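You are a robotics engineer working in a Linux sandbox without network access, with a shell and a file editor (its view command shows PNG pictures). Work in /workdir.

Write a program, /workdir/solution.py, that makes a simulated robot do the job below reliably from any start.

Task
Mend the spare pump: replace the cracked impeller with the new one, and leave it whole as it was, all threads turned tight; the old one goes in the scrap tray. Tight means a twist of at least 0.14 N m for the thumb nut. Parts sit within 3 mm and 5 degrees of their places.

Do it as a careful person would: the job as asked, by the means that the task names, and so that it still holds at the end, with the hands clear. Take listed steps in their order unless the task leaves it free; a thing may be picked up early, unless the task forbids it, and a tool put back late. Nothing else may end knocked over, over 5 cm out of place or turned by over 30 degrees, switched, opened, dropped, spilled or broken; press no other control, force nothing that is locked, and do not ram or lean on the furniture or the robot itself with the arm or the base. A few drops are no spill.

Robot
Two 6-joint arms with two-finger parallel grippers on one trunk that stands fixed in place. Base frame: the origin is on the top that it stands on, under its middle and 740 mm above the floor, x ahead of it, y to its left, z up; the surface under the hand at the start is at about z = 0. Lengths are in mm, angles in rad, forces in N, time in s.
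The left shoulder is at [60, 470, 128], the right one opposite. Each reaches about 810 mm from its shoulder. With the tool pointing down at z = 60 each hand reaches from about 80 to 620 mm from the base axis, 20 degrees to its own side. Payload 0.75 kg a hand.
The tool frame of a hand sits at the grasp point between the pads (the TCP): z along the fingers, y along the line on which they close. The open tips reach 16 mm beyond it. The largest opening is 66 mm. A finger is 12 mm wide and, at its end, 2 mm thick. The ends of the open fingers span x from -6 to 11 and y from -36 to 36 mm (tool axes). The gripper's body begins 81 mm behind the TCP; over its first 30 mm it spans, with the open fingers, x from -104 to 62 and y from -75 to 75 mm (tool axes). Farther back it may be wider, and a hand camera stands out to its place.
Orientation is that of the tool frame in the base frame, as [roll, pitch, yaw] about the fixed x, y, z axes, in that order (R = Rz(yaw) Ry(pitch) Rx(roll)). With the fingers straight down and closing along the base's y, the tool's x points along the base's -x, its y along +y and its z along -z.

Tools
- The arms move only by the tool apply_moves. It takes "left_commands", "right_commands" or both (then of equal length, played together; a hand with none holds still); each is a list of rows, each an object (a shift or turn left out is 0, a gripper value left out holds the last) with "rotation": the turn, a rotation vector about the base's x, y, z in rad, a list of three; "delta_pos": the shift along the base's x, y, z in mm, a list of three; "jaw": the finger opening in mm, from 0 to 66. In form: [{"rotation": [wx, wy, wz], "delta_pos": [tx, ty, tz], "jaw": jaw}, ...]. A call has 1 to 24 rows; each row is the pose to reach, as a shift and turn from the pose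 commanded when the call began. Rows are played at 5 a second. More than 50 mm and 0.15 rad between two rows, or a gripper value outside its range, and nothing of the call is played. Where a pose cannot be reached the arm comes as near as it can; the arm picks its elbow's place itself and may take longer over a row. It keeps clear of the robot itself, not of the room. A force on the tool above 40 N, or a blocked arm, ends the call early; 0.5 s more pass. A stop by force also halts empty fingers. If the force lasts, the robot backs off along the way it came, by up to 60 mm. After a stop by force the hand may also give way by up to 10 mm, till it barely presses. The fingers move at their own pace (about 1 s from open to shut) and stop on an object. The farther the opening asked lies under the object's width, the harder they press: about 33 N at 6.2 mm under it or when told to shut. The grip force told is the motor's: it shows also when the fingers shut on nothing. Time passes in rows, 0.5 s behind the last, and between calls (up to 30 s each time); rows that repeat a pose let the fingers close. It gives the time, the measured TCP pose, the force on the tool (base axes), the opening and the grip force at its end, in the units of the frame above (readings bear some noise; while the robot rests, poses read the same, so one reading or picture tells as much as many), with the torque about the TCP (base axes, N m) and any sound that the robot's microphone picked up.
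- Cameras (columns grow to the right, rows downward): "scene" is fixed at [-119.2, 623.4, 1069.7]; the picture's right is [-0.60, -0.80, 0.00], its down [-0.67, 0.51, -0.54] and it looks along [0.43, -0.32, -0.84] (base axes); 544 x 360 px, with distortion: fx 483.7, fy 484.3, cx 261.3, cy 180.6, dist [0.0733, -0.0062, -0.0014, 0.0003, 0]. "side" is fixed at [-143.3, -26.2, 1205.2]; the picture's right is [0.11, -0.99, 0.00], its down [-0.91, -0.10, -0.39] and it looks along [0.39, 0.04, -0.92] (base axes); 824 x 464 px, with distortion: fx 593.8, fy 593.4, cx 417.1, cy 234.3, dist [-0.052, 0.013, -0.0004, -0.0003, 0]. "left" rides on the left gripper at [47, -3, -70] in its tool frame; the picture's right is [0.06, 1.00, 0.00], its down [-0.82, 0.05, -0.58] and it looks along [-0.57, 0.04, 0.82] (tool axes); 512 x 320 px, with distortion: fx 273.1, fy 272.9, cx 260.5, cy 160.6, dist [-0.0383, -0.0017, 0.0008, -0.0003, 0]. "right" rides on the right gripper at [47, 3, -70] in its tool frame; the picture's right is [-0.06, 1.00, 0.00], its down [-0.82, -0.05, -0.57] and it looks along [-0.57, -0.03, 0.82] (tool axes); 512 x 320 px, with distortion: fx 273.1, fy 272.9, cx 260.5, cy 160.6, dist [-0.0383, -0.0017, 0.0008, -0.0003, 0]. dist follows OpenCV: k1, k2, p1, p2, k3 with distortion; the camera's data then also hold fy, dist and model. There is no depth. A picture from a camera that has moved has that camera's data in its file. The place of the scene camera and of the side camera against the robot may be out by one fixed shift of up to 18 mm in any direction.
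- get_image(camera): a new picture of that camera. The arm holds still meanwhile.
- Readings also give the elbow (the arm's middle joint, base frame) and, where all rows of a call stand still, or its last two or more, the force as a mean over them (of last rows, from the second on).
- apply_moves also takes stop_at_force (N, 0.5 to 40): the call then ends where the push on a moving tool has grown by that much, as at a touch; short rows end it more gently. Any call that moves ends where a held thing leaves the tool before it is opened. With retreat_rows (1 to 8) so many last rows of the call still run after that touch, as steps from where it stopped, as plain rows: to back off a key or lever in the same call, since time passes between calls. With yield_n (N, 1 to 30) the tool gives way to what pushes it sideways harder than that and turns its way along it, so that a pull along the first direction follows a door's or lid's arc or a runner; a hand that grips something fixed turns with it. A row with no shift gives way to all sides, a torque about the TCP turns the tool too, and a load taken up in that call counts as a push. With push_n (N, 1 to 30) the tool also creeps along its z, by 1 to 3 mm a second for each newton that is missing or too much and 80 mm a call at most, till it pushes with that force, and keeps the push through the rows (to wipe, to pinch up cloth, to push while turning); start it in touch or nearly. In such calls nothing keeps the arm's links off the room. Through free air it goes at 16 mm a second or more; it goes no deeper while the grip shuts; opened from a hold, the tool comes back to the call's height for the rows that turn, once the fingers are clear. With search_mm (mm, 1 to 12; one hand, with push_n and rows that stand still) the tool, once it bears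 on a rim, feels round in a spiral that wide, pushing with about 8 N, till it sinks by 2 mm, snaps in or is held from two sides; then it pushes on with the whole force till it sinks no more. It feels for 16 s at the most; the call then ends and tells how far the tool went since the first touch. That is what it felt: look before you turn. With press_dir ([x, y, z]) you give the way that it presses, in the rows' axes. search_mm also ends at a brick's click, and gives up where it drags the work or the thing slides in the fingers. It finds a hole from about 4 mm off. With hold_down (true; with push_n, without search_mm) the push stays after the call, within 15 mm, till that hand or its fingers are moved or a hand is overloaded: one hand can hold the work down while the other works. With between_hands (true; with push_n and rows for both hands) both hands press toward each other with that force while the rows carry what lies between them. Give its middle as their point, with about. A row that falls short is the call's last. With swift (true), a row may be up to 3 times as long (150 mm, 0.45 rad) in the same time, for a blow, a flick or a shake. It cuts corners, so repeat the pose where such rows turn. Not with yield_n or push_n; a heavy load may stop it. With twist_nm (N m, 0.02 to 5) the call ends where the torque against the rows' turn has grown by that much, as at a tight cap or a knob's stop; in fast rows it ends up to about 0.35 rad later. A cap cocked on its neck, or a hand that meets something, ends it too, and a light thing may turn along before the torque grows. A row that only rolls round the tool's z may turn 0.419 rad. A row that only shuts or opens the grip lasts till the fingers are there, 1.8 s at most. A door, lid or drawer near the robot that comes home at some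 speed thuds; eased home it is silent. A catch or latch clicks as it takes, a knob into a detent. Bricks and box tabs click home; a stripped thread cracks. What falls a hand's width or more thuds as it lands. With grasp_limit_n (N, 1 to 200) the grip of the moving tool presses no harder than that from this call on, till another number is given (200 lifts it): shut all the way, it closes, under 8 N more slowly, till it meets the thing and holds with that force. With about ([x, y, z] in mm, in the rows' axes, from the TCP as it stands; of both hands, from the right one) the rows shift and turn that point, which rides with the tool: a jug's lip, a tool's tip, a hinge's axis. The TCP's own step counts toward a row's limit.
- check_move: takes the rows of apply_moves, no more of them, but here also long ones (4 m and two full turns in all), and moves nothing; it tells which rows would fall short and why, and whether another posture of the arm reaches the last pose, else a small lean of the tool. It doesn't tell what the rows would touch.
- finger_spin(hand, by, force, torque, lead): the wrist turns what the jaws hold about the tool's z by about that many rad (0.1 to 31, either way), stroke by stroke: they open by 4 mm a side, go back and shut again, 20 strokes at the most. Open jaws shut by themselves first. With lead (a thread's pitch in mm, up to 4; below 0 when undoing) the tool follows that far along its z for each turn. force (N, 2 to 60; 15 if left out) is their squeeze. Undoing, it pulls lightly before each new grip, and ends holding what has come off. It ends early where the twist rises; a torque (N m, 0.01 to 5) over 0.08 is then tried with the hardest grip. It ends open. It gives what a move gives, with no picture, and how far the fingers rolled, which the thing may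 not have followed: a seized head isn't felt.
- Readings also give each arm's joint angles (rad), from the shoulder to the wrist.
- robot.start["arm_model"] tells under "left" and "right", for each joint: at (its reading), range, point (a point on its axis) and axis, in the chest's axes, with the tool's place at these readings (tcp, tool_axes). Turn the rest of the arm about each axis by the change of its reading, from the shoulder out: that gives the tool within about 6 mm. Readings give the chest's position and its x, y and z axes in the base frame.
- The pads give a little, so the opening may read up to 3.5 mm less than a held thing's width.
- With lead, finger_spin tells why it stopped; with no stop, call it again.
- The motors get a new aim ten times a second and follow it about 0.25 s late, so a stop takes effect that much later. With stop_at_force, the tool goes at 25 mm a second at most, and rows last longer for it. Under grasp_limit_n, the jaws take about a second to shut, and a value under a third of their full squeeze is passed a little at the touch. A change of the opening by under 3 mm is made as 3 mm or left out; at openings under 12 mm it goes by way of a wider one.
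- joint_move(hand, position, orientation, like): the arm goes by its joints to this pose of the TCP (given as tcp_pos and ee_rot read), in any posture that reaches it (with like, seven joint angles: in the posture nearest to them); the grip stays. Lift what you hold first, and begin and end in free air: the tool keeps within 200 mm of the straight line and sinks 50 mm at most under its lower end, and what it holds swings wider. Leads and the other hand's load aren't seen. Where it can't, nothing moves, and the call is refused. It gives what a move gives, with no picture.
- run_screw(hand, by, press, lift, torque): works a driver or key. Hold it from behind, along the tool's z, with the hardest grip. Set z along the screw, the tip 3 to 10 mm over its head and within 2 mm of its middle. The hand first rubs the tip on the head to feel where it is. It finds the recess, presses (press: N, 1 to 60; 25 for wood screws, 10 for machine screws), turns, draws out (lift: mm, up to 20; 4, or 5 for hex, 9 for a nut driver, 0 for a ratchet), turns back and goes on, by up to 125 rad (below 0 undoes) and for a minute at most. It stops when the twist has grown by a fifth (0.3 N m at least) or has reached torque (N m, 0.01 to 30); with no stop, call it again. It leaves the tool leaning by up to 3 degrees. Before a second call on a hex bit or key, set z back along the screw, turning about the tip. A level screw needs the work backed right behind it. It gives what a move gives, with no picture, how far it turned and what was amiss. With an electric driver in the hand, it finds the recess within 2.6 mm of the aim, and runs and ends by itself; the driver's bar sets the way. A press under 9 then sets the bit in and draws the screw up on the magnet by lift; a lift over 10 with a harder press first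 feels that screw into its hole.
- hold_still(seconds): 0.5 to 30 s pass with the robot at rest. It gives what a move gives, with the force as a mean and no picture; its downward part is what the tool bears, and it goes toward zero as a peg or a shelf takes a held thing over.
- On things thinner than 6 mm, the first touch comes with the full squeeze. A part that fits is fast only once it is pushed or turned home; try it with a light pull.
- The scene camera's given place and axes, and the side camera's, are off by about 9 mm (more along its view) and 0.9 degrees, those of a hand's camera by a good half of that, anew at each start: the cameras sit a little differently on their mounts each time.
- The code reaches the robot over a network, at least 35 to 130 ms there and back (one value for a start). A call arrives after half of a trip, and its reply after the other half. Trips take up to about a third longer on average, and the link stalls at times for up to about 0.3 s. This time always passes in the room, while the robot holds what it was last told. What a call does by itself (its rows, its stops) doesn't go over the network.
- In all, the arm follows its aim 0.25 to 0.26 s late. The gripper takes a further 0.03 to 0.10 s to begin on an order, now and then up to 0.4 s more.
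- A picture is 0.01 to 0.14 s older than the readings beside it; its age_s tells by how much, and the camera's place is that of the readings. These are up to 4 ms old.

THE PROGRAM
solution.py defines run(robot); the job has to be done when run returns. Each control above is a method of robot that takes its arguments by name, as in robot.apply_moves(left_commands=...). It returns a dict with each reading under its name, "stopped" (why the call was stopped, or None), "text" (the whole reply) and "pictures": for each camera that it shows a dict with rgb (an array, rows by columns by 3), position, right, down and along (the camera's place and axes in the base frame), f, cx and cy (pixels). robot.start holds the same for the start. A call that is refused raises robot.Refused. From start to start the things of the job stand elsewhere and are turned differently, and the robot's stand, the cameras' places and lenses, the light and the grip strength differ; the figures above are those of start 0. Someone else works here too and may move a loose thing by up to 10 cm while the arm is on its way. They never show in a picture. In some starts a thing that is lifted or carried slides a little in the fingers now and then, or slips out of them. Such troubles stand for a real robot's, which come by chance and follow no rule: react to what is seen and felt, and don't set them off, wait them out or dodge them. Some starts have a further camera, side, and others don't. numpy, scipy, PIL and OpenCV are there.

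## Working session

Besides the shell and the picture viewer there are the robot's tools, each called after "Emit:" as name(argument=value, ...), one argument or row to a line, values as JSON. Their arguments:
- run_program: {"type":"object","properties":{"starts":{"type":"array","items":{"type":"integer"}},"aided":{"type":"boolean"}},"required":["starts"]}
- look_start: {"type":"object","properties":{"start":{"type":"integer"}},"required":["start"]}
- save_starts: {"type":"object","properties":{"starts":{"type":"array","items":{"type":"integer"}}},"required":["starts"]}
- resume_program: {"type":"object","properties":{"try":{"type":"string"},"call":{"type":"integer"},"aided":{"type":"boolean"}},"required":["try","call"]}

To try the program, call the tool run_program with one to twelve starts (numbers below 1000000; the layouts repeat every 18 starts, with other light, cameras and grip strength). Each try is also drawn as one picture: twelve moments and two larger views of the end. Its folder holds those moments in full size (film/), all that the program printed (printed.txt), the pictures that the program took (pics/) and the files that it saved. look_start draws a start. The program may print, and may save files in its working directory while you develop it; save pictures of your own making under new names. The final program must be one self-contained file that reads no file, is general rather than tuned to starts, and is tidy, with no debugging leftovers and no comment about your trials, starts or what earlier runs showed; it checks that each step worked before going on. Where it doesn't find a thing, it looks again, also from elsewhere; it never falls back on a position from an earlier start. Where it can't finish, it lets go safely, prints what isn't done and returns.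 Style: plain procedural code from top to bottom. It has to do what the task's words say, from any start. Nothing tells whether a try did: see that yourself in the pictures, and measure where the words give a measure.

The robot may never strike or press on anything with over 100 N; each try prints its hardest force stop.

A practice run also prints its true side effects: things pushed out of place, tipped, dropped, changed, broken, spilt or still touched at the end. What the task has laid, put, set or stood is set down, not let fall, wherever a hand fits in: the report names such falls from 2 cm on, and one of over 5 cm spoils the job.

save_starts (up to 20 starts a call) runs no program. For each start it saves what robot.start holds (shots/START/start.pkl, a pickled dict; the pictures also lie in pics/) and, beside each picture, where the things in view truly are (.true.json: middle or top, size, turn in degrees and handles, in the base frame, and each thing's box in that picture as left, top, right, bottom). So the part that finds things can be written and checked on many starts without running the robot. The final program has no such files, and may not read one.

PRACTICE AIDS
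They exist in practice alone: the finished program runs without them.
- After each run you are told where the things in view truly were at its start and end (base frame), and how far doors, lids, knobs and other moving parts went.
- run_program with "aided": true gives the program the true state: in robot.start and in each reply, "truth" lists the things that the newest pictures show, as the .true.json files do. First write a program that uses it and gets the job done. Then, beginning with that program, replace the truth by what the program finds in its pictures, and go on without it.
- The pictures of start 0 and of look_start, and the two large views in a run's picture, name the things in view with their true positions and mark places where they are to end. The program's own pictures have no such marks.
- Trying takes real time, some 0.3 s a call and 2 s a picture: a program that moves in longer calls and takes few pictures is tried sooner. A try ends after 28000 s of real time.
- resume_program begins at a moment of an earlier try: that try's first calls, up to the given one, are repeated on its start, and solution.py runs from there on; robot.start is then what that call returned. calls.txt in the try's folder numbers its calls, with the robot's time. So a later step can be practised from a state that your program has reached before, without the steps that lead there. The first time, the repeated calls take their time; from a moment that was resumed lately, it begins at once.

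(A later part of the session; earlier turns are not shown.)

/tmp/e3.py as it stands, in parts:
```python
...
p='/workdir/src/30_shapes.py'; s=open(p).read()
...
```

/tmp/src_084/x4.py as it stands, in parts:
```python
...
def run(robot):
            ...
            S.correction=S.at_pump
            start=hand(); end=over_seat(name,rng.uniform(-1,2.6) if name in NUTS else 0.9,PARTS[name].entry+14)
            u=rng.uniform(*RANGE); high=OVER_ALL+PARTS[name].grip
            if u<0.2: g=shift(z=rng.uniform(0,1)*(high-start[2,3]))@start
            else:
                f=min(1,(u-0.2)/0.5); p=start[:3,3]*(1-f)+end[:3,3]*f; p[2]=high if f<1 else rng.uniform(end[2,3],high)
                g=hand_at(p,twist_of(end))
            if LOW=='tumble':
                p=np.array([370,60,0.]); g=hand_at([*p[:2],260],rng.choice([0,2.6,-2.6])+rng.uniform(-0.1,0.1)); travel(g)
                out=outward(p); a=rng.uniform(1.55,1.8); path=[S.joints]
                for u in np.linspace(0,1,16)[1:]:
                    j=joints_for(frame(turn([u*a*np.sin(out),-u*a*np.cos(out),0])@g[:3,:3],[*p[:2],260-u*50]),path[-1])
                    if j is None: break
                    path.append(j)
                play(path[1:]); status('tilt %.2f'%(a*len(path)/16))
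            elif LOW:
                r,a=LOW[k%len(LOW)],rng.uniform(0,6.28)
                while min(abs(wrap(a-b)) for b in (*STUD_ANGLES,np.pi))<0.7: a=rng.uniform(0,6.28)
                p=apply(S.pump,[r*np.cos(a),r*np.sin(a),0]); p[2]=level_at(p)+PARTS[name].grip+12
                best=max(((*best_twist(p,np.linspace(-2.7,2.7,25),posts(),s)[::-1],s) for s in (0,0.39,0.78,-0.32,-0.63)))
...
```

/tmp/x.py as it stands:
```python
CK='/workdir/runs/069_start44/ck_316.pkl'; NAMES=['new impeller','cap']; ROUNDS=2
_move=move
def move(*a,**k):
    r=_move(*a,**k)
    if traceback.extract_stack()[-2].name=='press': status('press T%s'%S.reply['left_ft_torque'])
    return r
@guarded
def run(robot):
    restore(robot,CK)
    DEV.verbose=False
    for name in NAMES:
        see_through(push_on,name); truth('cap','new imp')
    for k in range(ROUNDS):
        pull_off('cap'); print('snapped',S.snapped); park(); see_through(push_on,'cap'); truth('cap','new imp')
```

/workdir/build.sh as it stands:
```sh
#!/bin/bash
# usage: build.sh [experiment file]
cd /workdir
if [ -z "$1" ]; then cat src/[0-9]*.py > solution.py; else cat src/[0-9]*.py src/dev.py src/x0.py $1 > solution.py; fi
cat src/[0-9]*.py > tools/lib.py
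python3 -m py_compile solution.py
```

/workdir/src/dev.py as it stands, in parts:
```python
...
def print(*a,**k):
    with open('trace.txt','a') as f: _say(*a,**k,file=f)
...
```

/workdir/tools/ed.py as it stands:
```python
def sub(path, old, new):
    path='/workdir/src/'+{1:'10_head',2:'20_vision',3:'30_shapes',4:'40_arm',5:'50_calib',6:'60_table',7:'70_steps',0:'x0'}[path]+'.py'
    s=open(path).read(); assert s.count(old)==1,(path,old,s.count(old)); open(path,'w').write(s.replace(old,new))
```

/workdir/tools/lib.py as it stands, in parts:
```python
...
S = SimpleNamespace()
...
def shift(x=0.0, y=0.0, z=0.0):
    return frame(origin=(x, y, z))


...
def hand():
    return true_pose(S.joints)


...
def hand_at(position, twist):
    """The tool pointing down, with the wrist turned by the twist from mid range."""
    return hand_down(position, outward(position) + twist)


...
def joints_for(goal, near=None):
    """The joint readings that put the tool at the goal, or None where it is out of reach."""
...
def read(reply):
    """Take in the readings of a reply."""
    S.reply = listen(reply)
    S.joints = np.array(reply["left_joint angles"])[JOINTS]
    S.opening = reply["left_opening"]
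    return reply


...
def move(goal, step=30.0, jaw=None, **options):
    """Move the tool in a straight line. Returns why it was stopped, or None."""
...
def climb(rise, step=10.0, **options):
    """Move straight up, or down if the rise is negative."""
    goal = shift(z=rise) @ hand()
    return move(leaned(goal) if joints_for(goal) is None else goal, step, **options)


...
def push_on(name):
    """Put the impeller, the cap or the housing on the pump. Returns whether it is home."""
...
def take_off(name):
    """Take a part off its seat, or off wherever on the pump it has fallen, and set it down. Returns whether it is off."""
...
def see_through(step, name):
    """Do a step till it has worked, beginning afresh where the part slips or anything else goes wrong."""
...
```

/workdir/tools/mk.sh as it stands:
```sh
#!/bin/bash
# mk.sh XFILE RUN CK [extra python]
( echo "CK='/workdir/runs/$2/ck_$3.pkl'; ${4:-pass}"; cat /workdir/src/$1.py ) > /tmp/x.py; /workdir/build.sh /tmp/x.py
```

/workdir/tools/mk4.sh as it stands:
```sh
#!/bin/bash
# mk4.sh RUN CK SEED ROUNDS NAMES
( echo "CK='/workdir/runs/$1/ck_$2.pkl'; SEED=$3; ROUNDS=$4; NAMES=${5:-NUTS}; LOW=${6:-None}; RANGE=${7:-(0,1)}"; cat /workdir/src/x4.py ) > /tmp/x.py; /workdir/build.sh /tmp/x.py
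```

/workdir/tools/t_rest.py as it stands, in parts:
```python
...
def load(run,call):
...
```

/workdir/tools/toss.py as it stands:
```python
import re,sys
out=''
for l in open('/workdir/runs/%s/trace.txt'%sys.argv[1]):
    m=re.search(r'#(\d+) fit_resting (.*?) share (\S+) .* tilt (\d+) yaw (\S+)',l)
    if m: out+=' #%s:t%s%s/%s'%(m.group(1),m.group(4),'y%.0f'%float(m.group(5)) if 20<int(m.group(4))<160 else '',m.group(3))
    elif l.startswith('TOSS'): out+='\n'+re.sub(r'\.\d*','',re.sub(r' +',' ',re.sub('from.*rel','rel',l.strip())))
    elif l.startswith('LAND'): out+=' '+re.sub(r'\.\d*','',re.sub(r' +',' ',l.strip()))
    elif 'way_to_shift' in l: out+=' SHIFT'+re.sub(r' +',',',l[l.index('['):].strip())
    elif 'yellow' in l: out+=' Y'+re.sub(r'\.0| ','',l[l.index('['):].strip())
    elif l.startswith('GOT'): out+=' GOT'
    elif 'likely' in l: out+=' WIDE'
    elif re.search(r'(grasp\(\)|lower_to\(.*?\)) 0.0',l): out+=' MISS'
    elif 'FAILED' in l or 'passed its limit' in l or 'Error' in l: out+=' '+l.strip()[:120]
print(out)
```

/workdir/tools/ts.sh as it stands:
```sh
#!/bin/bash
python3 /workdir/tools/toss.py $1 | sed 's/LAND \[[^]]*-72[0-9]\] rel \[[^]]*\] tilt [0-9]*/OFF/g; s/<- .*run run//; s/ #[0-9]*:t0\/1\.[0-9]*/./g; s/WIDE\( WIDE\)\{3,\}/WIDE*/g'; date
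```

```bash
cd /workdir && grep -E "press|heard|TRUE|on_seat|feel_down\(10|snapped|FAILED|Error|stopped" runs/088*/trace.txt | cut -c1-200; tools/mk.sh x6 060_start27 341 "NAMES=['new impeller','cap']; ROUNDS=1"
```

```text
   #351 t617 feel_down(102.5,) 3.2 hand [  1.06  -0.36 134.63] lean [ 0.71 -0.96] yaw0.5 F [0.5, -0.2, 7.5] Tz 0.02 jaw 15.3 lead [ 2.7 -0.3 -7. ]
   #354 t636 feel_down(102.5,) -3.5 hand [  1.09   0.58 127.97] lean [ 1.36 -2.24] yaw0.1 F [3.5, -12.6, 10.4] Tz 0.03 jaw 15.3 lead [ 0.  -0.  -2.3]
   #355 t637 press T[-0.35, -0.24, -0.05] hand [  1.13   0.11 128.98] lean [ 0.35 -0.8 ] yaw0.0 F [0.3, -4.6, 11.3] Tz -0.05 jaw 15.3 lead [ 0.5 -1.4 -6.3]
   #356 t638 press T[-0.28, -0.22, -0.01] hand [  1.15   0.07 128.46] lean [ 0.02 -0.01] yaw0.0 F [-0.1, -1.0, 15.5] Tz -0.01 jaw 15.3 lead [ 0.5 -2.  -8.8]
   #357 t639 press T[-0.02, -0.07, -0.02] hand [  1.15   0.07 127.67] lean [-0.02  0.1 ] yaw0.0 F [-0.5, -0.7, 18.5] Tz -0.02 jaw 15.3 lead [  0.5  -2.1 -11. ]
   #358 t640 press T[0.13, 0.03, 0.0] hand [  2.05  -0.02 125.51] lean [-0.05  0.15] yaw0.2 F [1.1, -3.3, 19.9] Tz 0.0 jaw 15.3 lead [ -0.5  -2.1 -11.9]
   #359 t641 press T[0.17, 0.04, -0.06] hand [  2.01   0.07 122.25] lean [ 0.02 -0.01] yaw0.2 F [0.9, -2.4, 20.3] Tz -0.06 jaw 15.3 lead [ -0.4  -2.6 -11.6]
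   #360 t642 press T[0.15, 0.02, 0.01] hand [  1.2   -0.02 118.73] lean [-0.09  0.26] yaw0.0 F [-0.3, -0.2, 19.5] Tz 0.01 jaw 15.3 lead [  0.5  -2.8 -11.1]
   #361 t643 press T[0.15, -0.01, -0.01] hand [  0.96  -0.43 116.12] lean [-0.17  0.16] yaw0.2 F [-1.1, -1.1, 20.7] Tz -0.01 jaw 15.3 lead [  0.7  -2.3 -11.5]
   #362 t644 press T[0.25, 0.1, 0.0] hand [  1.36  -0.39 114.13] lean [ 0.02 -0.01] yaw0.2 F [0.0, -0.1, 25.2] Tz 0.0 jaw 15.3 lead [  0.1  -2.4 -12.5]
   #363 t645 press T[0.42, 0.03, -0.02] hand [  1.69  -0.21 113.91] lean [ 0.23 -0.23] yaw0.1 F [0.3, 0.0, 29.2] Tz -0.02 jaw 15.3 lead [ -0.3  -2.6 -14.7]
   #364 t646 press T[0.38, -0.16, -0.05] hand [  1.78  -0.42 114.7 ] lean [ 0.3  -0.39] yaw0.2 F [-0.6, -0.5, 30.5] Tz -0.05 jaw 15.3 lead [ -0.3  -2.3 -17. ]
   #365 t647 press T[0.22, -0.21, 0.03] hand [  1.24   0.01 114.13] lean [-0.04 -0.41] yaw0.1 F [-2.3, 2.1, 30.5] Tz 0.03 jaw 15.3 lead [  0.1  -2.7 -17.6]
   #366 t648 press T[0.17, -0.12, -0.05] hand [  1.24   0.01 114.13] lean [-0.04 -0.41] yaw0.0 F [-2.4, 3.6, 31.5] Tz -0.05 jaw 15.3 lead [ -0.3  -2.4 -18.7]
   #367 t649 press T[-0.01, -0.02, 0.04] hand [  1.21  -0.   114.13] lean [ 0.16 -0.32] yaw0.0 F [-2.3, 4.8, 31.8] Tz 0.04 jaw 15.3 lead [ -0.6  -1.8 -19.7]
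   #368 t649 press T[-0.14, -0.11, 0.02] hand [  1.43  -0.56 114.7 ] lean [ 0.2  -0.43] yaw0.0 F [-3.5, 5.8, 29.7] Tz 0.02 jaw 15.3 lead [ -1.2  -0.5 -21.3]
   #369 t650 press T[-0.14, -0.28, -0.06] hand [  1.34  -0.35 113.91] lean [ 0.13 -0.27] yaw0.0 F [-2.5, 3.4, 30.9] Tz -0.06 jaw 15.3 lead [ -1.7   0.3 -21.7]
   #370 t651 press T[-0.2, -0.15, -0.03] hand [  1.13  -0.43 113.9 ] lean [ 0.28 -0.21] yaw0.0 F [-3.3, 3.1, 29.8] Tz -0.03 jaw 15.3 lead [ -1.9   0.9 -22.7]
   #371 t652 press T[-0.15, -0.37, -0.08] hand [  0.92  -0.39 113.79] lean [ 0.19 -0.12] yaw0.0 F [-1.8, 3.1, 31.7] Tz -0.08 jaw 15.3 lead [ -2.2   1.4 -23.9]
   #372 t653 press T[-0.1, -0.36, -0.05] hand [  1.65  -0.1  113.79] lean [ 0.19 -0.12] yaw0.1 F [-1.4, 2.8, 35.8] Tz -0.05 jaw 15.3 lead [ -3.2   1.6 -24.9]
   #376 on_seat new impeller rise 0.3612943761266507 shares [0.9  0.91 0.91 0.58 0.38 0.33 0.27 0.27 0.17]
   TRUE new impeller [200.0, 100.0, 96.0] yaw -91.0 tilt 1 [85.0, 108.0]
   #413 t710 feel_down(109.1,) 5.1 hand [  2.    -0.38 130.5 ] lean [ 0.9  -0.98] yaw-13.9 F [-0.4, -0.7, 6.9] Tz 0.01 jaw 13.6 lead [ 1.9 -0.4 -6.5]
   #415 apply_moves | the left tool went since the first touch: [-1.7, 0.6, -6.5] / heard: snap / stopped in row 4 (left hand): it sank and bears again, or is held from two sides; the commanded pose i
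   #417 t718 feel_down(109.1,) -2.1 hand [  0.78   0.35 123.32] lean [ 1.63 -2.23] yaw-13.9 F [-0.7, 1.9, 11.4] Tz -0.01 jaw 13.6 lead [-0.7 -0.2 -4.7]
   #421 on_seat cap rise -0.0318129135384595 shares [0.86 1.   1.   1.  ]
   TRUE new impeller [200.0, 100.0, 96.0] yaw -91.0 tilt 1 [85.0, 108.0]
   TRUE shaft cap [200.0, 100.0, 114.0] yaw -88.0 tilt 0 [108.0, 120.0]
   #434 apply_moves | heard: pop
snapped False
   #481 t799 feel_down(109.1,) -2.3 hand [ -0.73   0.52 124.89] lean [-0.18 -0.72] yaw-16.4 F [0.2, -1.5, 10.6] Tz -0.06 jaw 13.6 lead [ 1.9 -0.6 -9.1]
   #482 t800 press T[0.06, 0.05, 0.0] hand [ -1.23   0.11 124.89] lean [-0.01 -0.71] yaw-16.6 F [-1.1, 2.2, 13.6] Tz 0.0 jaw 13.6 lead [  2.4  -0.4 -12.2]
   #483 apply_moves | heard: snap
   #483 t801 press T[-0.06, 0.01, 0.04] hand [ -1.71   0.56 123.52] lean [ 0.46 -0.27] yaw-16.3 F [-2.8, 4.8, 15.9] Tz 0.04 jaw 13.6 lead [  2.7  -0.4 -13.8]
   #487 on_seat cap rise -0.05988170721295205 shares [0.85 1.   1.   0.94]
   TRUE new impeller [200.0, 100.0, 96.0] yaw -91.0 tilt 1 [85.0, 108.0]
   TRUE shaft cap [200.0, 100.0, 114.0] yaw -89.0 tilt 0 [108.0, 120.0]
   #496 apply_moves | heard: pop
snapped False
   #546 t883 feel_down(109.1,) -1.0 hand [ -0.03   0.33 124.95] lean [ 0.23 -0.37] yaw-18.9 F [1.6, -2.5, 7.4] Tz -0.01 jaw 13.6 lead [ 2.6 -0.2 -4.9]
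   #547 t884 press T[0.17, 0.04, -0.03] hand [  0.06   0.12 124.38] lean [ 0.27 -0.47] yaw-18.9 F [0.6, -0.9, 14.0] Tz -0.03 jaw 13.6 lead [ 2.8 -0.3 -7.4]
   #548 apply_moves | heard: snap
   #548 t885 press T[-0.13, -0.12, 0.01] hand [ -0.62  -0.33 123.77] lean [ 0.21 -0.31] yaw-19.0 F [-4.1, 5.6, 15.2] Tz 0.01 jaw 13.6 lead [ 3.5  0.1 -9.8]
   #552 on_seat cap rise -0.1438398529971039 shares [0.85 1.   1.   1.  ]
   TRUE new impeller [200.0, 100.0, 96.0] yaw -91.0 tilt 1 [85.0, 108.0]
   TRUE shaft cap [200.0, 100.0, 114.0] yaw -90.0 tilt 0 [108.0, 120.0]
```

Emit:
resume_program(
  try="060_start27",
  call=341,
  aided=true,
)

```text
start 27: the program ran to its end; ended at 816 s after 207 calls; force stops 0; side effects: none; picture: runs/089_start27/film.png
truly, at the start (base frame, mm): new impeller middle [345.0, 28.0, 11.0], turned 47.0 degrees; pump housing middle [195.0, 50.0, 117.0], turned -90.0 degrees; thumb nut middle [248.0, 50.0, 132.0], turned -90.0 degrees; thumb nut middle [180.0, 94.0, 132.0], turned -90.0 degrees; thumb nut middle [180.0, 6.0, 132.0], turned -90.0 degrees; scrap top [185.0, -170.0, 4.0], turned -90.0 degrees; scrap tray middle [185.0, -170.0, 14.0], turned -90.0 degrees; leaflet middle [419.0, 428.0, 133.0], turned -82.0 degrees
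truly, at the end (base frame, mm): new impeller middle [200.0, 50.0, 96.0], turned 180.0 degrees; pump housing middle [180.0, 243.0, 34.0], turned -78.0 degrees; shaft cap middle [200.0, 50.0, 114.0], turned -65.0 degrees; thumb nut middle [330.0, 113.0, 8.0], turned 128.0 degrees; thumb nut middle [67.0, 129.0, 8.0], turned 143.0 degrees; thumb nut middle [293.0, 174.0, 8.0], turned 88.0 degrees; cracked impeller middle [178.0, -151.0, 15.0], turned -92.0 degrees; scrap top [185.0, -170.0, 4.0], turned -90.0 degrees; scrap tray middle [185.0, -170.0, 14.0], turned -90.0 degrees; leaflet middle [419.0, 428.0, 133.0], turned -82.0 degrees
```

```bash
cd /workdir && grep -E "press|heard|TRUE|on_seat|feel_down\(10|snapped|FAILED|Error|stopped" runs/089*/trace.txt | cut -c1-200
```

```text
   #411 t647 feel_down(102.5,) 1.4 hand [ -0.14   0.15 132.86] lean [ 0.69 -0.87] yaw-1.2 F [1.5, -2.0, 9.5] Tz 0.02 jaw 15.2 lead [ 2.9 -0.7 -7.8]
   #414 t665 feel_down(102.5,) -4.2 hand [  0.06   0.87 127.23] lean [ 1.34 -1.34] yaw-0.5 F [-1.5, 5.7, 14.7] Tz 0.01 jaw 15.2 lead [-0.   0.  -2.5]
   #415 t666 press T[-0.01, -0.06, -0.02] hand [  0.39  -0.1  126.27] lean [ 0.3  -0.93] yaw-0.8 F [-0.4, 5.7, 15.3] Tz -0.02 jaw 15.2 lead [-0.5  1.8 -4.5]
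   #416 t667 press T[-0.12, -0.04, -0.04] hand [  0.84  -0.52 124.59] lean [-0.06 -0.32] yaw-0.7 F [0.6, 3.4, 15.8] Tz -0.04 jaw 15.2 lead [-1.1  3.1 -5.8]
   #417 t668 press T[0.14, 0.04, 0.02] hand [  0.72  -0.14 124.15] lean [-0.11 -0.16] yaw-0.7 F [0.3, 0.6, 19.1] Tz 0.02 jaw 15.2 lead [-0.9  3.3 -8.4]
   #418 t669 press T[0.09, 0.09, -0.01] hand [  0.69  -0.02 120.32] lean [-0.19  0.12] yaw-0.7 F [0.9, -0.7, 18.9] Tz -0.01 jaw 15.2 lead [-0.8  3.3 -7.5]
   #419 t670 press T[0.1, 0.14, 0.0] hand [  0.18  -0.67 117.84] lean [-0.07 -0.08] yaw-0.7 F [1.6, -1.1, 19.0] Tz 0.0 jaw 15.2 lead [-0.2  3.9 -8. ]
   #420 t671 press T[0.11, 0.1, 0.06] hand [  0.92  -0.46 116.39] lean [ 0.18 -0.13] yaw-0.6 F [0.1, 0.8, 19.7] Tz 0.06 jaw 15.2 lead [-0.7  3.6 -9.6]
   #421 t672 press T[0.17, 0.1, 0.05] hand [  0.86  -0.26 114.03] lean [0.11 0.09] yaw-0.6 F [-0.2, 2.6, 26.4] Tz 0.05 jaw 15.2 lead [ -0.6   3.6 -10.2]
   #422 t673 press T[0.24, 0.14, 0.08] hand [  0.86  -0.26 114.03] lean [0.11 0.09] yaw-0.6 F [0.1, 3.3, 29.0] Tz 0.08 jaw 15.2 lead [ -0.7   4.1 -12.3]
   #423 t674 press T[0.47, -0.04, 0.1] hand [  0.47  -0.3  114.23] lean [ 0.12 -0.33] yaw-0.7 F [-0.6, 2.8, 32.1] Tz 0.1 jaw 15.2 lead [ -0.3   4.6 -14. ]
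   #424 t674 press T[0.4, 0.0, 0.09] hand [  0.45  -0.22 113.94] lean [ 0.12 -0.33] yaw-0.7 F [-0.6, 3.2, 31.2] Tz 0.09 jaw 15.2 lead [ -0.4   5.  -14.7]
   #425 t675 press T[0.47, -0.07, 0.03] hand [  1.05  -0.45 113.94] lean [ 0.05 -0.47] yaw-0.8 F [0.3, 1.7, 31.1] Tz 0.03 jaw 15.2 lead [ -1.1   5.8 -15.7]
   #426 t676 press T[0.2, 0.01, 0.02] hand [  0.87  -0.51 113.94] lean [-0.   -0.48] yaw-0.8 F [-0.7, 4.7, 30.8] Tz 0.02 jaw 15.2 lead [ -0.9   6.1 -16.6]
   #427 t677 press T[-0.2, 0.02, 0.04] hand [  0.85  -0.47 114.05] lean [-0.09 -0.21] yaw-0.8 F [-1.0, 6.3, 26.0] Tz 0.04 jaw 15.2 lead [ -0.9   6.8 -17.7]
   #428 t678 press T[0.07, 0.07, -0.01] hand [  0.85  -0.47 114.05] lean [-0.09 -0.21] yaw-0.8 F [-0.3, 3.7, 35.2] Tz -0.01 jaw 15.2 lead [ -1.1   7.8 -19.9]
   #432 on_seat new impeller rise 0.24089226854094647 shares [0.83 0.8  0.81 0.67 0.44 0.45 0.19 0.25 0.17]
   TRUE new impeller [200.0, 50.0, 96.0] yaw 180.0 tilt 0 [85.0, 107.0]
   TRUE shaft cap [78.0, 192.0, 6.0] yaw -27.0 tilt 0 [0.0, 12.0]
   #472 t733 feel_down(109.1,) -0.4 hand [  0.52   0.21 125.65] lean [-0.3  -0.17] yaw-23.9 F [-0.5, -3.0, 11.6] Tz 0.02 jaw 13.3 lead [ 3.  -1.4 -4.7]
   #473 t734 press T[0.16, 0.14, -0.01] hand [  0.57  -0.12 125.36] lean [-0.11 -0.41] yaw-24.0 F [-0.4, 2.2, 14.6] Tz -0.01 jaw 13.3 lead [ 2.9 -1.5 -7.4]
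   #474 t735 press T[0.16, 0.1, -0.01] hand [  0.22  -0.37 125.96] lean [ 0.32 -0.46] yaw-24.3 F [-1.5, 0.2, 16.8] Tz -0.01 jaw 13.3 lead [  3.2  -0.9 -11. ]
   #475 t736 press T[0.18, 0.16, 0.02] hand [  0.22  -0.37 125.96] lean [ 0.32 -0.46] yaw-24.3 F [-1.4, 4.8, 17.6] Tz 0.02 jaw 13.3 lead [  2.9  -0.8 -14. ]
   #476 t737 press T[0.21, 0.07, 0.01] hand [  0.34  -0.75 125.96] lean [ 0.35 -0.57] yaw-24.3 F [-1.7, 4.0, 20.8] Tz 0.01 jaw 13.3 lead [  2.6   0.4 -17. ]
   #477 apply_moves | heard: snap
   #477 t738 press T[0.0, 0.06, 0.02] hand [  0.12  -0.05 124.47] lean [ 0.22 -0.13] yaw-24.3 F [-2.1, 4.1, 22.0] Tz 0.02 jaw 13.3 lead [  2.5   0.4 -17.8]
   #481 on_seat cap rise -0.12581433863336144 shares [0.87 1.   1.   1.  ]
   TRUE new impeller [200.0, 50.0, 96.0] yaw 180.0 tilt 0 [85.0, 107.0]
   TRUE shaft cap [200.0, 50.0, 114.0] yaw -92.0 tilt 0 [108.0, 120.0]
   #490 apply_moves | heard: pop
snapped False
   #538 t807 feel_down(109.1,) -0.9 hand [  1.68  -1.05 124.35] lean [ 0.58 -0.07] yaw-21.7 F [-0.2, -1.0, 9.6] Tz 0.02 jaw 14.1 lead [ 2.9 -0.7 -0.8]
   #539 t808 press T[0.19, 0.05, 0.03] hand [  1.25  -0.62 124.65] lean [ 0.26 -0.17] yaw-21.8 F [-0.3, -0.4, 12.6] Tz 0.03 jaw 14.1 lead [ 3.3 -1.3 -4.1]
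   #540 t809 press T[0.15, 0.02, -0.03] hand [  1.95  -0.61 124.66] lean [-0.1  -0.52] yaw-22.0 F [-2.6, 3.8, 14.2] Tz -0.03 jaw 14.1 lead [ 2.6 -1.3 -7.1]
   #541 t810 press T[0.07, 0.07, 0.02] hand [  1.58  -0.73 124.67] lean [-0.21 -0.55] yaw-21.9 F [-1.7, 3.5, 15.1] Tz 0.02 jaw 14.1 lead [  2.5  -0.6 -10.1]
   #542 t811 press T[0.17, 0.19, 0.01] hand [  2.03  -0.58 124.66] lean [ 0.16 -0.44] yaw-21.9 F [-2.5, 2.6, 19.1] Tz 0.01 jaw 14.1 lead [  1.8  -0.1 -13.1]
   #543 t812 press T[0.12, 0.17, 0.01] hand [  1.97  -0.6  124.66] lean [ 0.27 -0.41] yaw-22.0 F [-1.5, 4.7, 20.8] Tz 0.01 jaw 14.1 lead [  1.4   0.4 -15.8]
   #544 apply_moves | heard: snap
   #544 t813 press T[0.02, 0.08, -0.03] hand [  1.85  -0.21 123.77] lean [ 0.2  -0.19] yaw-21.8 F [-1.8, 6.0, 24.5] Tz -0.03 jaw 14.1 lead [  1.3   0.8 -17.2]
   #548 on_seat cap rise -0.08508089569777155 shares [0.86 1.   1.   1.  ]
   TRUE new impeller [200.0, 50.0, 96.0] yaw 180.0 tilt 0 [85.0, 107.0]
   TRUE shaft cap [200.0, 50.0, 114.0] yaw -65.0 tilt 0 [108.0, 120.0]
```

```bash
cd /workdir/tools && python3 - <<'E'
from ed import sub
sub(7,'''def look_round():''','''def close_up(name):
    """Put the housing on; where that has knocked the cap loose, take it off again and press the cap home first."""
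    if not S.snapped:
        take_off(name)
        see_through(push_on, "cap")
    return push_on(name) and S.snapped


def look_round():''')
sub(7,'''    steps += [(push_on, name, f"put the {name} on") for name in ("new impeller", "cap", "housing")]
''','''    steps += [(push_on, name, f"put the {name} on") for name in ("new impeller", "cap")]
    steps += [(close_up, "housing", "put the housing on")]
''')
E
cd /workdir; python3 - <<'E'
s=open('src/x4.py').read()
s=s.replace("p=np.array([370,60,0.]); g=hand_at([*p[:2],260],rng.choice([0,2.6,-2.6])+rng.uniform(-0.1,0.1))","p=np.array([350,130,0.]); g=hand_at([*p[:2],235],rng.choice([0,2.6,-2.6])+rng.uniform(-0.1,0.1))")
s=s.replace("[*p[:2],260-u*50]","[*p[:2],235-u*30]").replace("a=rng.uniform(1.55,1.8)","a=rng.uniform(1.6,1.9)")
open('src/x4.py','w').write(s)
E
tools/mk4.sh 060_start42 465 None 5 "['housing']" "'tumble'"
```

```text
(no output)
```

Emit:
resume_program(
  try="060_start42",
  call=465,
  aided=true,
)

```text
start 42: the program ran to its end; ended at 1128 s after 235 calls; force stops 0; side effects: none; picture: runs/090_start42/film.png
truly, at the start (base frame, mm): new impeller middle [318.0, 285.0, 11.0], turned -131.0 degrees; pump housing middle [195.0, 100.0, 117.0], turned -90.0 degrees; thumb nut middle [248.0, 100.0, 132.0], turned -90.0 degrees; thumb nut middle [180.0, 144.0, 132.0], turned -90.0 degrees; thumb nut middle [180.0, 56.0, 132.0], turned -90.0 degrees; scrap top [185.0, -120.0, 4.0], turned -90.0 degrees; leaflet middle [508.0, 426.0, 133.0], turned -87.0 degrees
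truly, at the end (base frame, mm): new impeller middle [200.0, 100.0, 96.0], turned 179.0 degrees; pump housing middle [379.0, 66.0, 34.0], turned -169.0 degrees; shaft cap middle [200.0, 100.0, 114.0], turned -90.0 degrees; thumb nut middle [201.0, 231.0, 8.0], turned 162.0 degrees; thumb nut middle [68.0, 126.0, 8.0], turned 60.0 degrees; thumb nut middle [129.0, 237.0, 8.0], turned -165.0 degrees; cracked impeller middle [179.0, -100.0, 15.0], turned -90.0 degrees; scrap top [185.0, -120.0, 4.0], turned -90.0 degrees; scrap tray middle [185.0, -120.0, 14.0], turned -90.0 degrees; leaflet middle [491.0, 423.0, 133.0], turned -91.0 degrees
```

```bash
cd /workdir && grep -E "TOSS|LAND|drop|GOT|FAILED|tilt [0-9.]* hand|way_to|Error" runs/090*/trace.txt | cut -c1-200
```

```text
GOT housing
   #486 t784 tilt 1.73 hand [144.09  30.53 218.86] lean [ 33.41 -38.66] yaw117.0 F [3.6, -3.5, 0.9] Tz 0.03 jaw 22.7 lead [0. 0. 0.]
TOSS 0 housing from [383.17  93.35 191.34] rel [179.54 -11.63 191.34]
LAND [450. -30.  34.] rel [ 245. -136.   34.] tilt 0
   #513 way_to_shift [25.    2.47 -0.32 -0.32 -0.32]
GOT housing
   #562 t901 tilt 1.78 hand [145.17  27.81 220.3 ] lean [ 33.35 -38.82] yaw149.0 F [3.4, -3.8, -0.7] Tz 0.06 jaw 22.7 lead [0. 0. 0.]
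TOSS 1 housing from [384.29  91.31 193.42] rel [180.64 -13.68 193.42]
LAND [506. 129.  31.] rel [303.  23.  31.] tilt 140
   #604 way_to_shift [-4.64 -1.16  0.    0.    0.78]
   #637 way_to_shift [25.    2.15  0.    0.   -0.63]
   #671 way_to_shift [25.    2.64 -0.63  0.78  0.78]
   #697 FAILED a pose is out of the arm's reach <- run fetch put_right move joints_at
drop housing a pose is out of the arm's reach
```

```bash
cd /workdir && sed -n '/TOSS 1/,$p' runs/090*/trace.txt | cut -c1-210; python3 - <<'E'
import pickle,glob
L=pickle.load(open(glob.glob('/workdir/runs/090*/log.pkl')[0],'rb'))
last=None
for e in L:
    for t in e['truth']:
        if t['name']=='leaflet' and t['centre']!=last: last=t['centre']; print(e['call'],last)
E
```

```text
TOSS 1 housing from [384.29  91.31 193.42] rel [180.64 -13.68 193.42]
LAND [506. 129.  31.] rel [303.  23.  31.] tilt 140
CK 567 == find_again housing housing
SLIP housing at [337.04 119.98 175.28] rel [133.67  15.45]
   #573 fit_resting housing share 0.16 [320.19 111.86   0.01] moved [-17.82  -9.21   0.  ] tilt 0 yaw -131.8
   #574 t921 roll(-2.75,)  hand [185.92  -9.33 175.23] lean [-0.86  3.41] yaw-49.2 F [-2.3, 0.9, -0.8] Tz 0.01 jaw 65.9 lead [ 0.8 -2.4 -5.5]
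   #580 hinted_places yellow [[524.0, 144.0]]
   likely housing []
   #583 t942 roll(-2.26,)  hand [275.04  74.97 238.01] lean [-1.47 -2.56] yaw93.5 F [10.8, -6.7, 5.2] Tz -0.04 jaw 65.9 lead [-2.6  0.9  5.6]
   likely housing []
   #586 fit_resting housing share 0.81 [507.02 117.07  57.95] moved [-0.37  0.51  0.  ] tilt 140 yaw 47.9
   #586 fit_resting housing share 0.75 [508.61 115.56  57.94] moved [ 1.04 -0.96  0.  ] tilt 140 yaw 48.6
   #588 fit_resting housing share 0.58 [508.94 115.78  58.23] moved [ 1.8  -1.26  0.  ] tilt 140 yaw 48.5
   #589 t959 roll(2.34,)  hand [305.41 -26.67 166.86] lean [12.27 -6.21] yaw-40.6 F [-5.6, 5.8, -2.5] Tz -0.03 jaw 65.9 lead [-0.  -1.6  0.8]
   #596 hinted_places yellow [[524.0, 144.0]]
   likely housing []
   #601 t983 roll(-2.24,)  hand [267.04  74.5  243.03] lean [ 0.13 -3.93] yaw93.0 F [10.3, -6.2, 4.0] Tz 0.0 jaw 65.9 lead [-2.1  0.3  4.5]
   likely housing []
   #604 fit_resting housing share 0.76 [507.71 116.62  58.67] moved [0.22 0.46 0.  ] tilt 141 yaw 48.1
   #604 fit_resting housing share 0.78 [507.47 114.68  58.72] moved [-0.2  -1.51  0.  ] tilt 141 yaw 49.0
CK 604 == put_right housing 
   #604 way_to_shift [-4.64 -1.16  0.    0.    0.78]
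   #607 t1003 roll(3.4,)  hand [  1.18   0.79 183.88] lean [3.62 1.71] yaw-134.9 F [2.2, -5.5, 0.6] Tz -0.03 jaw 65.9 lead [-0.8 -0.  -2.6]
   #612 fit_resting housing share 0.68 [507.97 116.38  58.7 ] moved [0.79 1.88 0.  ] tilt 140 yaw 48.7
   #613 t1011 line_up(10, 1.0)  hand [333.83  55.11  98.97] lean [-0.39  0.18] yaw-99.2 F [5.6, -4.1, 2.2] Tz -0.01 jaw 33.8 lead [2.7 1.9 0.4]
   #630 t1032 feel_down(59.89,) -1.1 hand [222.33  31.72  79.09] lean [ 0.1  -0.46] yaw-99.1 F [0.2, -0.5, 7.1] Tz -0.01 jaw 13.9 lead [ 2.2  0.5 -8.3]
   #637 fit_resting housing share 0.71 [397.11  90.    58.8 ] moved [-0.44  0.01  0.  ] tilt 141 yaw 50.6
CK 637 == put_right housing 
   #637 way_to_shift [25.    2.15  0.    0.   -0.63]
   #638 t1044 roll(-3.15,)  hand [203.33  55.7  183.51] lean [-0.13  0.38] yaw81.3 F [-2.6, 2.2, -0.9] Tz 0.02 jaw 65.9 lead [ 2.5  1.2 -2.9]
   #641 fit_resting housing share 0.78 [396.07  89.57  58.83] moved [-0.94 -0.32  0.  ] tilt 140 yaw 50.3
   #643 t1050 line_up(10, 1.0)  hand [220.9   30.28 101.78] lean [0.08 0.19] yaw80.9 F [1.1, -1.0, 1.3] Tz -0.01 jaw 33.8 lead [3.2 0.8 0.1]
   #652 t1062 roll(-0.48,)  hand [219.97  32.52 248.11] lean [ 0.04 -0.17] yaw107.4 F [1.8, -1.3, 1.5] Tz -0.01 jaw 13.9 lead [0.1 1.1 4. ]
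   #662 t1074 feel_down(59.69,) -1.7 hand [203.14  41.19  77.22] lean [ 0.23 -0.13] yaw106.9 F [1.8, -1.3, 12.7] Tz -0.1 jaw 13.9 lead [ 2.4  0.5 -4.8]
   #671 fit_resting housing share 0.78 [405.26  89.95  58.18] moved [ 2.35 -1.94  0.  ] tilt 140 yaw 78.0
CK 671 == put_right housing 
   #671 way_to_shift [25.    2.64 -0.63  0.78  0.78]
   #674 fit_resting housing share 0.63 [404.29  89.86  58.46] moved [-0.99 -0.05  0.  ] tilt 140 yaw 77.4
   #676 t1095 line_up(10, 1.0)  hand [197.71  60.8   93.5 ] lean [ 10.56 -31.95] yaw108.0 F [-0.5, -0.2, 2.8] Tz -0.06 jaw 33.8 lead [ 3.3  0.6 -0.2]
   #684 t1108 roll(0.76,)  hand [196.87  65.77 287.01] lean [ 0.03 -0.49] yaw65.3 F [0.0, 0.6, -1.4] Tz -0.01 jaw 13.9 lead [1.  0.4 3.3]
   #695 t1122 feel_down(47.42,) 0.9 hand [190.29 -44.53 108.4 ] lean [23.49 32.89] yaw54.9 F [4.6, -11.4, 7.4] Tz 0.13 jaw 13.9 lead [3.5 0.3 7.2]
   #697 FAILED a pose is out of the arm's reach <- run fetch put_right move joints_at
drop housing a pose is out of the arm's reach
CK 697 == let_go 
469 [508.0, 426.0, 133.0]
637 [481.0, 426.0, 133.0]
```

View /workdir/runs/090_start42/film.png

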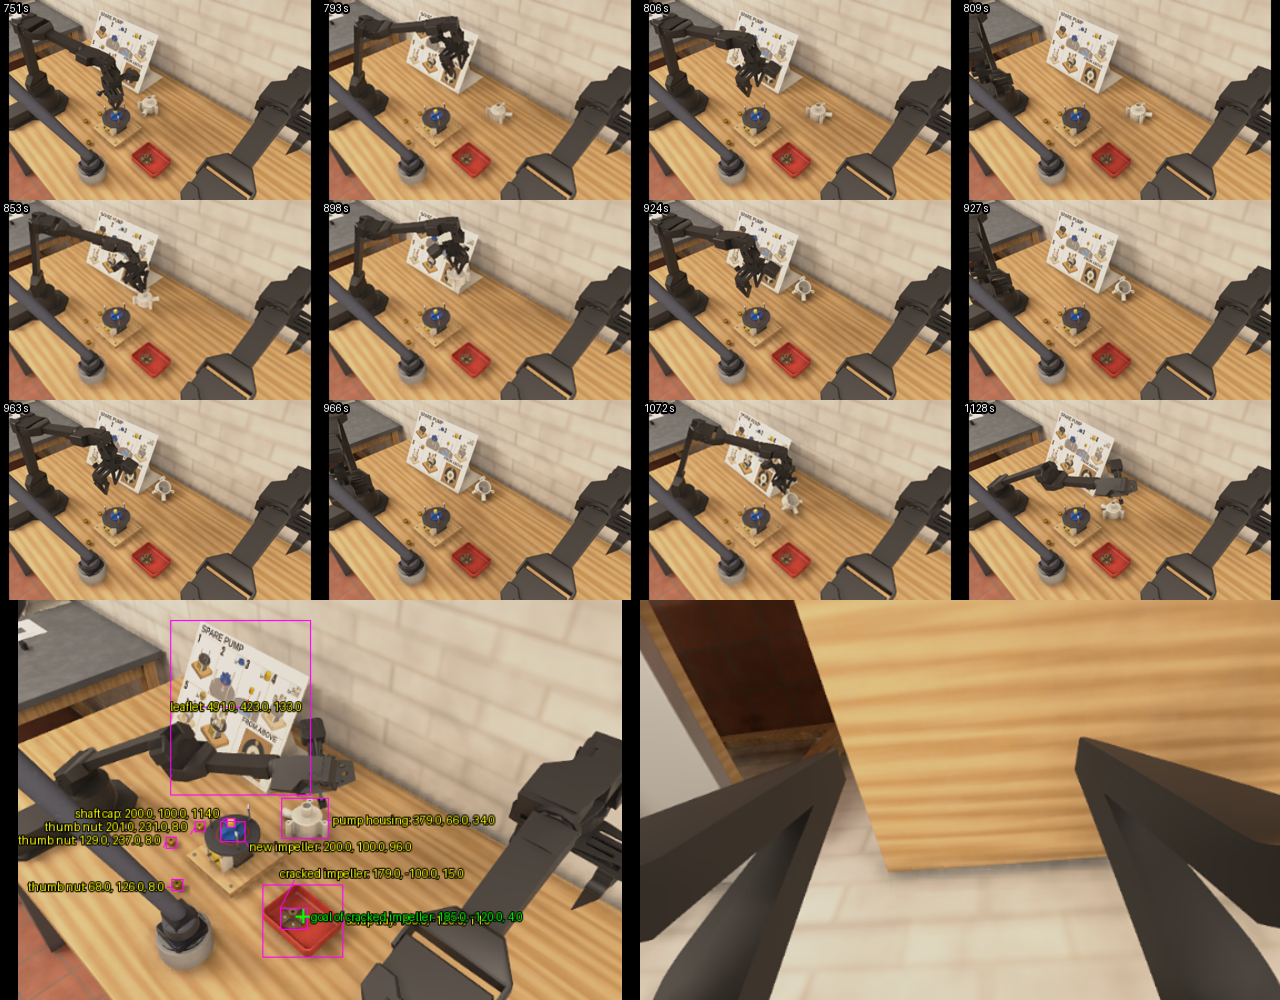

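```bash
cd /workdir/tools && python3 - <<'E'
from ed import sub
sub(4,'''def lower_to(height):''','''def draw_back(distance):
    """Move back along the fingers, or straight up where the arm cannot do that."""
    goal = hand() @ shift(z=-distance)
    return climb(distance) if joints_for(goal) is None else move(goal, 10)


def lower_to(height):''')
sub(7,'''        move(hand() @ shift(z=-35), 10)
''','''        draw_back(35)
''')
sub(7,'''    move(hand() @ shift(0, 0, -35), 10)
''','''    draw_back(35)
''')
E
cd /workdir; tools/mk4.sh 060_start42 518 11 8
```

```text
(no output)
```

Emit:
resume_program(
  try="060_start42",
  call=518,
  aided=true,
)

```text
start 42: the program ran to its end; ended at 1890 s after 643 calls; force stops 0; side effects: none; picture: runs/091_start42/film.png
truly, at the start (base frame, mm): new impeller middle [318.0, 285.0, 11.0], turned -131.0 degrees; pump housing middle [195.0, 100.0, 117.0], turned -90.0 degrees; thumb nut middle [248.0, 100.0, 132.0], turned -90.0 degrees; thumb nut middle [180.0, 144.0, 132.0], turned -90.0 degrees; thumb nut middle [180.0, 56.0, 132.0], turned -90.0 degrees; scrap top [185.0, -120.0, 4.0], turned -90.0 degrees; leaflet middle [508.0, 426.0, 133.0], turned -87.0 degrees
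truly, at the end (base frame, mm): new impeller middle [200.0, 100.0, 96.0], turned 179.0 degrees; pump housing middle [195.0, 100.0, 117.0], turned -90.0 degrees; shaft cap middle [200.0, 100.0, 114.0], turned -90.0 degrees; thumb nut middle [649.0, -122.0, 10.0], turned 125.0 degrees; thumb nut middle [180.0, 144.0, 137.0], turned 13.0 degrees; thumb nut middle [129.0, 237.0, 8.0], turned -165.0 degrees; cracked impeller middle [179.0, -100.0, 15.0], turned -90.0 degrees; scrap top [185.0, -120.0, 4.0], turned -90.0 degrees; scrap tray middle [185.0, -120.0, 14.0], turned -90.0 degrees; leaflet middle [508.0, 426.0, 133.0], turned -87.0 degrees
```

```bash
cd /workdir && tools/ts.sh 091 | cut -c1-260; tools/mk4.sh 060_start42 347 12 8 "['new impeller']"
```

```text
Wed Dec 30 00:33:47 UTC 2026Traceback (most recent call last):
  File "/workdir/tools/toss.py", line 3, in <module>
    for l in open('/workdir/runs/%s/trace.txt'%sys.argv[1]):
             ~~~~^^^^^^^^^^^^^^^^^^^^^^^^^^^^^^^^^^^^^^^^^^
FileNotFoundError: [Errno 2] No such file or directory: '/workdir/runs/091/trace.txt'
```

Emit:
resume_program(
  try="060_start42",
  call=347,
  aided=true,
)

```text
start 42: the program ran to its end; ended at 872 s after 228 calls; force stops 0; side effects: none; picture: runs/092_start42/film.png
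truly, at the start (base frame, mm): new impeller middle [318.0, 285.0, 11.0], turned -131.0 degrees; pump housing middle [195.0, 100.0, 117.0], turned -90.0 degrees; thumb nut middle [248.0, 100.0, 132.0], turned -90.0 degrees; thumb nut middle [180.0, 144.0, 132.0], turned -90.0 degrees; thumb nut middle [180.0, 56.0, 132.0], turned -90.0 degrees; scrap top [185.0, -120.0, 4.0], turned -90.0 degrees; leaflet middle [508.0, 426.0, 133.0], turned -87.0 degrees
truly, at the end (base frame, mm): new impeller middle [291.0, 258.0, 14.0], turned -158.0 degrees; pump housing middle [389.0, 98.0, 34.0], turned -69.0 degrees; shaft cap middle [320.0, 196.0, 6.0], turned -117.0 degrees; thumb nut middle [201.0, 231.0, 8.0], turned 162.0 degrees; thumb nut middle [68.0, 126.0, 8.0], turned 60.0 degrees; thumb nut middle [129.0, 237.0, 8.0], turned -165.0 degrees; cracked impeller middle [179.0, -100.0, 15.0], turned -90.0 degrees; scrap top [185.0, -120.0, 4.0], turned -90.0 degrees; leaflet middle [508.0, 426.0, 133.0], turned -87.0 degrees; scrap tray middle [185.0, -120.0, 14.0], turned -90.0 degrees
```

```bash
cd /workdir && tools/ts.sh 092 | cut -c1-260
```

```text
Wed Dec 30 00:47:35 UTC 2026Traceback (most recent call last):
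  File "/workdir/tools/toss.py", line 3, in <module>
    for l in open('/workdir/runs/%s/trace.txt'%sys.argv[1]):
             ~~~~^^^^^^^^^^^^^^^^^^^^^^^^^^^^^^^^^^^^^^^^^^
FileNotFoundError: [Errno 2] No such file or directory: '/workdir/runs/092/trace.txt'
```

```bash
cd /workdir; tools/ts.sh 091_start42 | cut -c1-300; tools/ts.sh 092_start42 | cut -c1-300; tail -25 runs/092_start42/trace.txt | cut -c1-200
```

```text
... GOT
TOSS 0 first nut rel [ 29 56 170] #552:t0/-0.00 Y[[256,252],[120,240],[60,132]] WIDE #567:t180/1.06 #569:t180/1.16 #572:t180/1.06 #575:t180/1.19 SHIFT[25.,0.,-0.63,0.78,0.78] #580:t180/1.17 #605:t90y49/1.03 #607:t90y49/1.19 SHIFT[20.41,0.04,-0.63,0.78,0.78] #613:t90y49/0.91 #642:t0/0.96.. GOT
TOSS 1 first nut rel [128 125 32] LAND [332 225 8] rel [130 121 8] tilt 0..... GOT
TOSS 2 first nut rel [ 52 10 172] LAND [286 130 8] rel [83 26 8] tilt 0 #695:t50y165/0.62 #699:t0/-0.00 Y[[120,240],[60,128]] WIDE*. #738:t180/0.76. #752:t180/0.74 SHIFT[-6.24,-2.25,0.78,0.78,0.78] #759:t180/0.82... GOT
TOSS 3 first nut rel [ 79 52 171] LAND [467 127 11] rel [264 21 11] tilt 90 #810:t0/0.00 Y[[444,116],[120,240],[60,128]] WIDE #825:t90y-144/0.92 #830:t90y-143/1.00 #833:t90y-142/0.97 #836:t90y-146/0.89 SHIFT[22.6,-0.28,0.,0.,0.78] #842:t90y-144/0.92 #868:t90y-154/0.92 #871:t90y-156/0.99 SHIFT[25.,-0
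TOSS 4 first nut rel [ 72 32 169] LAND [ 649 -122 10] rel [ 443 -230 10] tilt 90 #931:t0/0.00 Y[[104,220],[636,-124],[60,128]] WIDE* #978 FAILED the first nut was not found  find_again locate... GOT
TOSS 5 second nut rel [-20 46 170] LAND [ 649 -122 10] rel [ 443 -230 10] tilt 90 LAND [367 273 8] rel [165 168 8] tilt 180 #1011:t0/0.00 Y[[360,276],[120,240],[636,-124]] WIDE #1023:t180/1.10 #1025:t180/1.19 #1028:t180/1.10 #1031:t180/1.17 SHIFT[25.,0.,0.78,-0.63,-0.63] #1037:t180/1.18 #1063:t90y-5
TOSS 6 second nut rel [-20 43 157] LAND [ 649 -122 10] rel [ 443 -230 10] tilt 90 LAND [180 144 137] rel [-23 41 137] tilt 0 GOT
TOSS 7 second nut rel [-21 44 168 ] LAND [ 649 -122 10] rel [ 443 -230 10] tilt 90 LAND [180 144 137] rel [-23 41 137] tilt 0
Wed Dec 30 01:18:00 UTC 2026
 #350:t0/0.96 #356:t0/0.98 GOT
TOSS 0 new impeller rel [102 168 170] LAND [286 269 11] rel [ 84 165 11] tilt 0 #378:t0/0.99 #383:t0/0.99 #389:t0/0.97 GOT
TOSS 1 new impeller rel [ 56 122 173 ] LAND [289 282 11] rel [ 87 178 11] tilt 0 #407:t0/0.00 Y[[276,280]] WIDE #423:t0/0.97 #425:t0/0.98 #430:t0/0.99 GOT
TOSS 2 new impeller rel [ 1 -0 164] LAND [200 100 115] rel [ -4 -3 115] tilt 4 GOT
TOSS 3 new impeller rel [ 0 0 168] LAND [201 99 116] rel [ -3 -4 116] tilt 4 GOT
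TOSS 4 new impeller rel [ -0 -0 138] LAND [200 99 111] rel [ -4 -4 111] tilt 5 GOT
TOSS 5 new impeller rel [ 0 -0 163] LAND [201 101 112] rel [ -3 -2 112] tilt 5 GOT
TOSS 6 new impeller rel [ 0 0 144] LAND [200 98 117] rel [ -4 -5 117] tilt 8 GOT
TOSS 7 new impeller rel [ 0 1 135] LAND [291 258 14] rel [ 89 154 14] tilt 138 #563:t0/0.00 Y[[284,256]] WIDE #575:t137y-158/0.75
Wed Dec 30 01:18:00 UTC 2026
   #527 t813 lower_to(131.75,) 1.0 hand [  0.9    1.06 132.26] lean [0.14 0.11] yaw0.5 F [0.2, -0.8, 3.0] Tz 0.02 jaw 30.2 lead [ 2.3 -1.6 -1.1]
   #528 t814 grasp() 1.0 hand [  1.08   1.13 132.27] lean [0.19 0.13] yaw0.5 F [-0.2, -0.1, 6.0] Tz -0.03 jaw 15.5 lead [ 2.1 -1.7 -1.1]
   #531 fit_grip new impeller share 0.81 [ 0.77 -0.8  31.22] tilt [-1.09  1.36] yaw -178.9
GOT new impeller
TOSS 6 new impeller from [203.62 103.56 144.92] rel [  0.09   0.33 144.92]
LAND [200.  98. 117.] rel [ -4.  -5. 117.] tilt 8
CK 536 == find_again new impeller new impeller
SLIP new impeller at [198.04 106.08 149.53] rel [-5.47  2.9 ]
   #540 on_seat new impeller rise 21.36517341466559 shares [0.82 0.23 0.24 0.23 0.29 0.39 0.4  0.39 0.39 0.28 0.49 0.49 0.53 0.52 0.67 0.68 0.68 0.68 0.68 0.36]
CK 540 == pull_off new impeller 
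   #545 t834 line_up()  hand [ -0.35   0.06 149.99] lean [-0.05  0.18] yaw0.3 F [-0.9, -0.4, 2.5] Tz -0.01 jaw 30.4 lead [ 2.8 -0.7 -0.5]
   #548 t837 lower_to(136.37,) 1.0 hand [  0.29   1.14 135.76] lean [0.03 0.14] yaw0.2 F [0.3, -1.4, 2.0] Tz 0.02 jaw 30.4 lead [ 2.2 -1.8 -0.4]
   #549 t838 grasp() 1.0 hand [ -0.04   0.38 135.76] lean [-0.07 -0.08] yaw0.0 F [-0.8, -2.7, 7.3] Tz -0.04 jaw 15.8 lead [ 2.5 -1.  -0.4]
   #552 fit_grip new impeller share 0.69 [ 0.09 -0.1  29.51] tilt [-0.39  0.17] yaw -179.0
GOT new impeller
TOSS 7 new impeller from [203.67 104.82 135.91] rel [  0.16   1.59 135.91]
LAND [291. 258.  14.] rel [ 89. 154.  14.] tilt 138
CK 557 == find_again new impeller new impeller
SLIP new impeller at [203.09 104.14 137.09] rel [-0.43  0.91]
   #561 on_seat new impeller rise None shares [0.93 0.15 0.15 0.15 0.15 0.14 0.16 0.16 0.15 0.45 0.44 0.45 0.39 0.15 0.2  0.17 0.16 0.22 0.21 0.23]
   #563 fit_resting new impeller share 0.00 [206.59 106.15  83.  ] moved [3.48 2.01 0.  ] tilt 0 yaw 40.3
   #564 t855 roll(1.4,)  hand [-16.88  -1.2  198.94] lean [-0.04  0.59] yaw-70.6 F [0.4, -2.2, -0.6] Tz 0.03 jaw 65.9 lead [ 0.7 -2.2  9.4]
   #570 hinted_places yellow [[284.0, 256.0]]
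   likely new impeller [array([289.58, 257.47])]
   #575 fit_resting new impeller share 0.75 [290.21 255.59  21.9 ] moved [ 0.87 -0.89  0.  ] tilt 137 yaw -157.8
```

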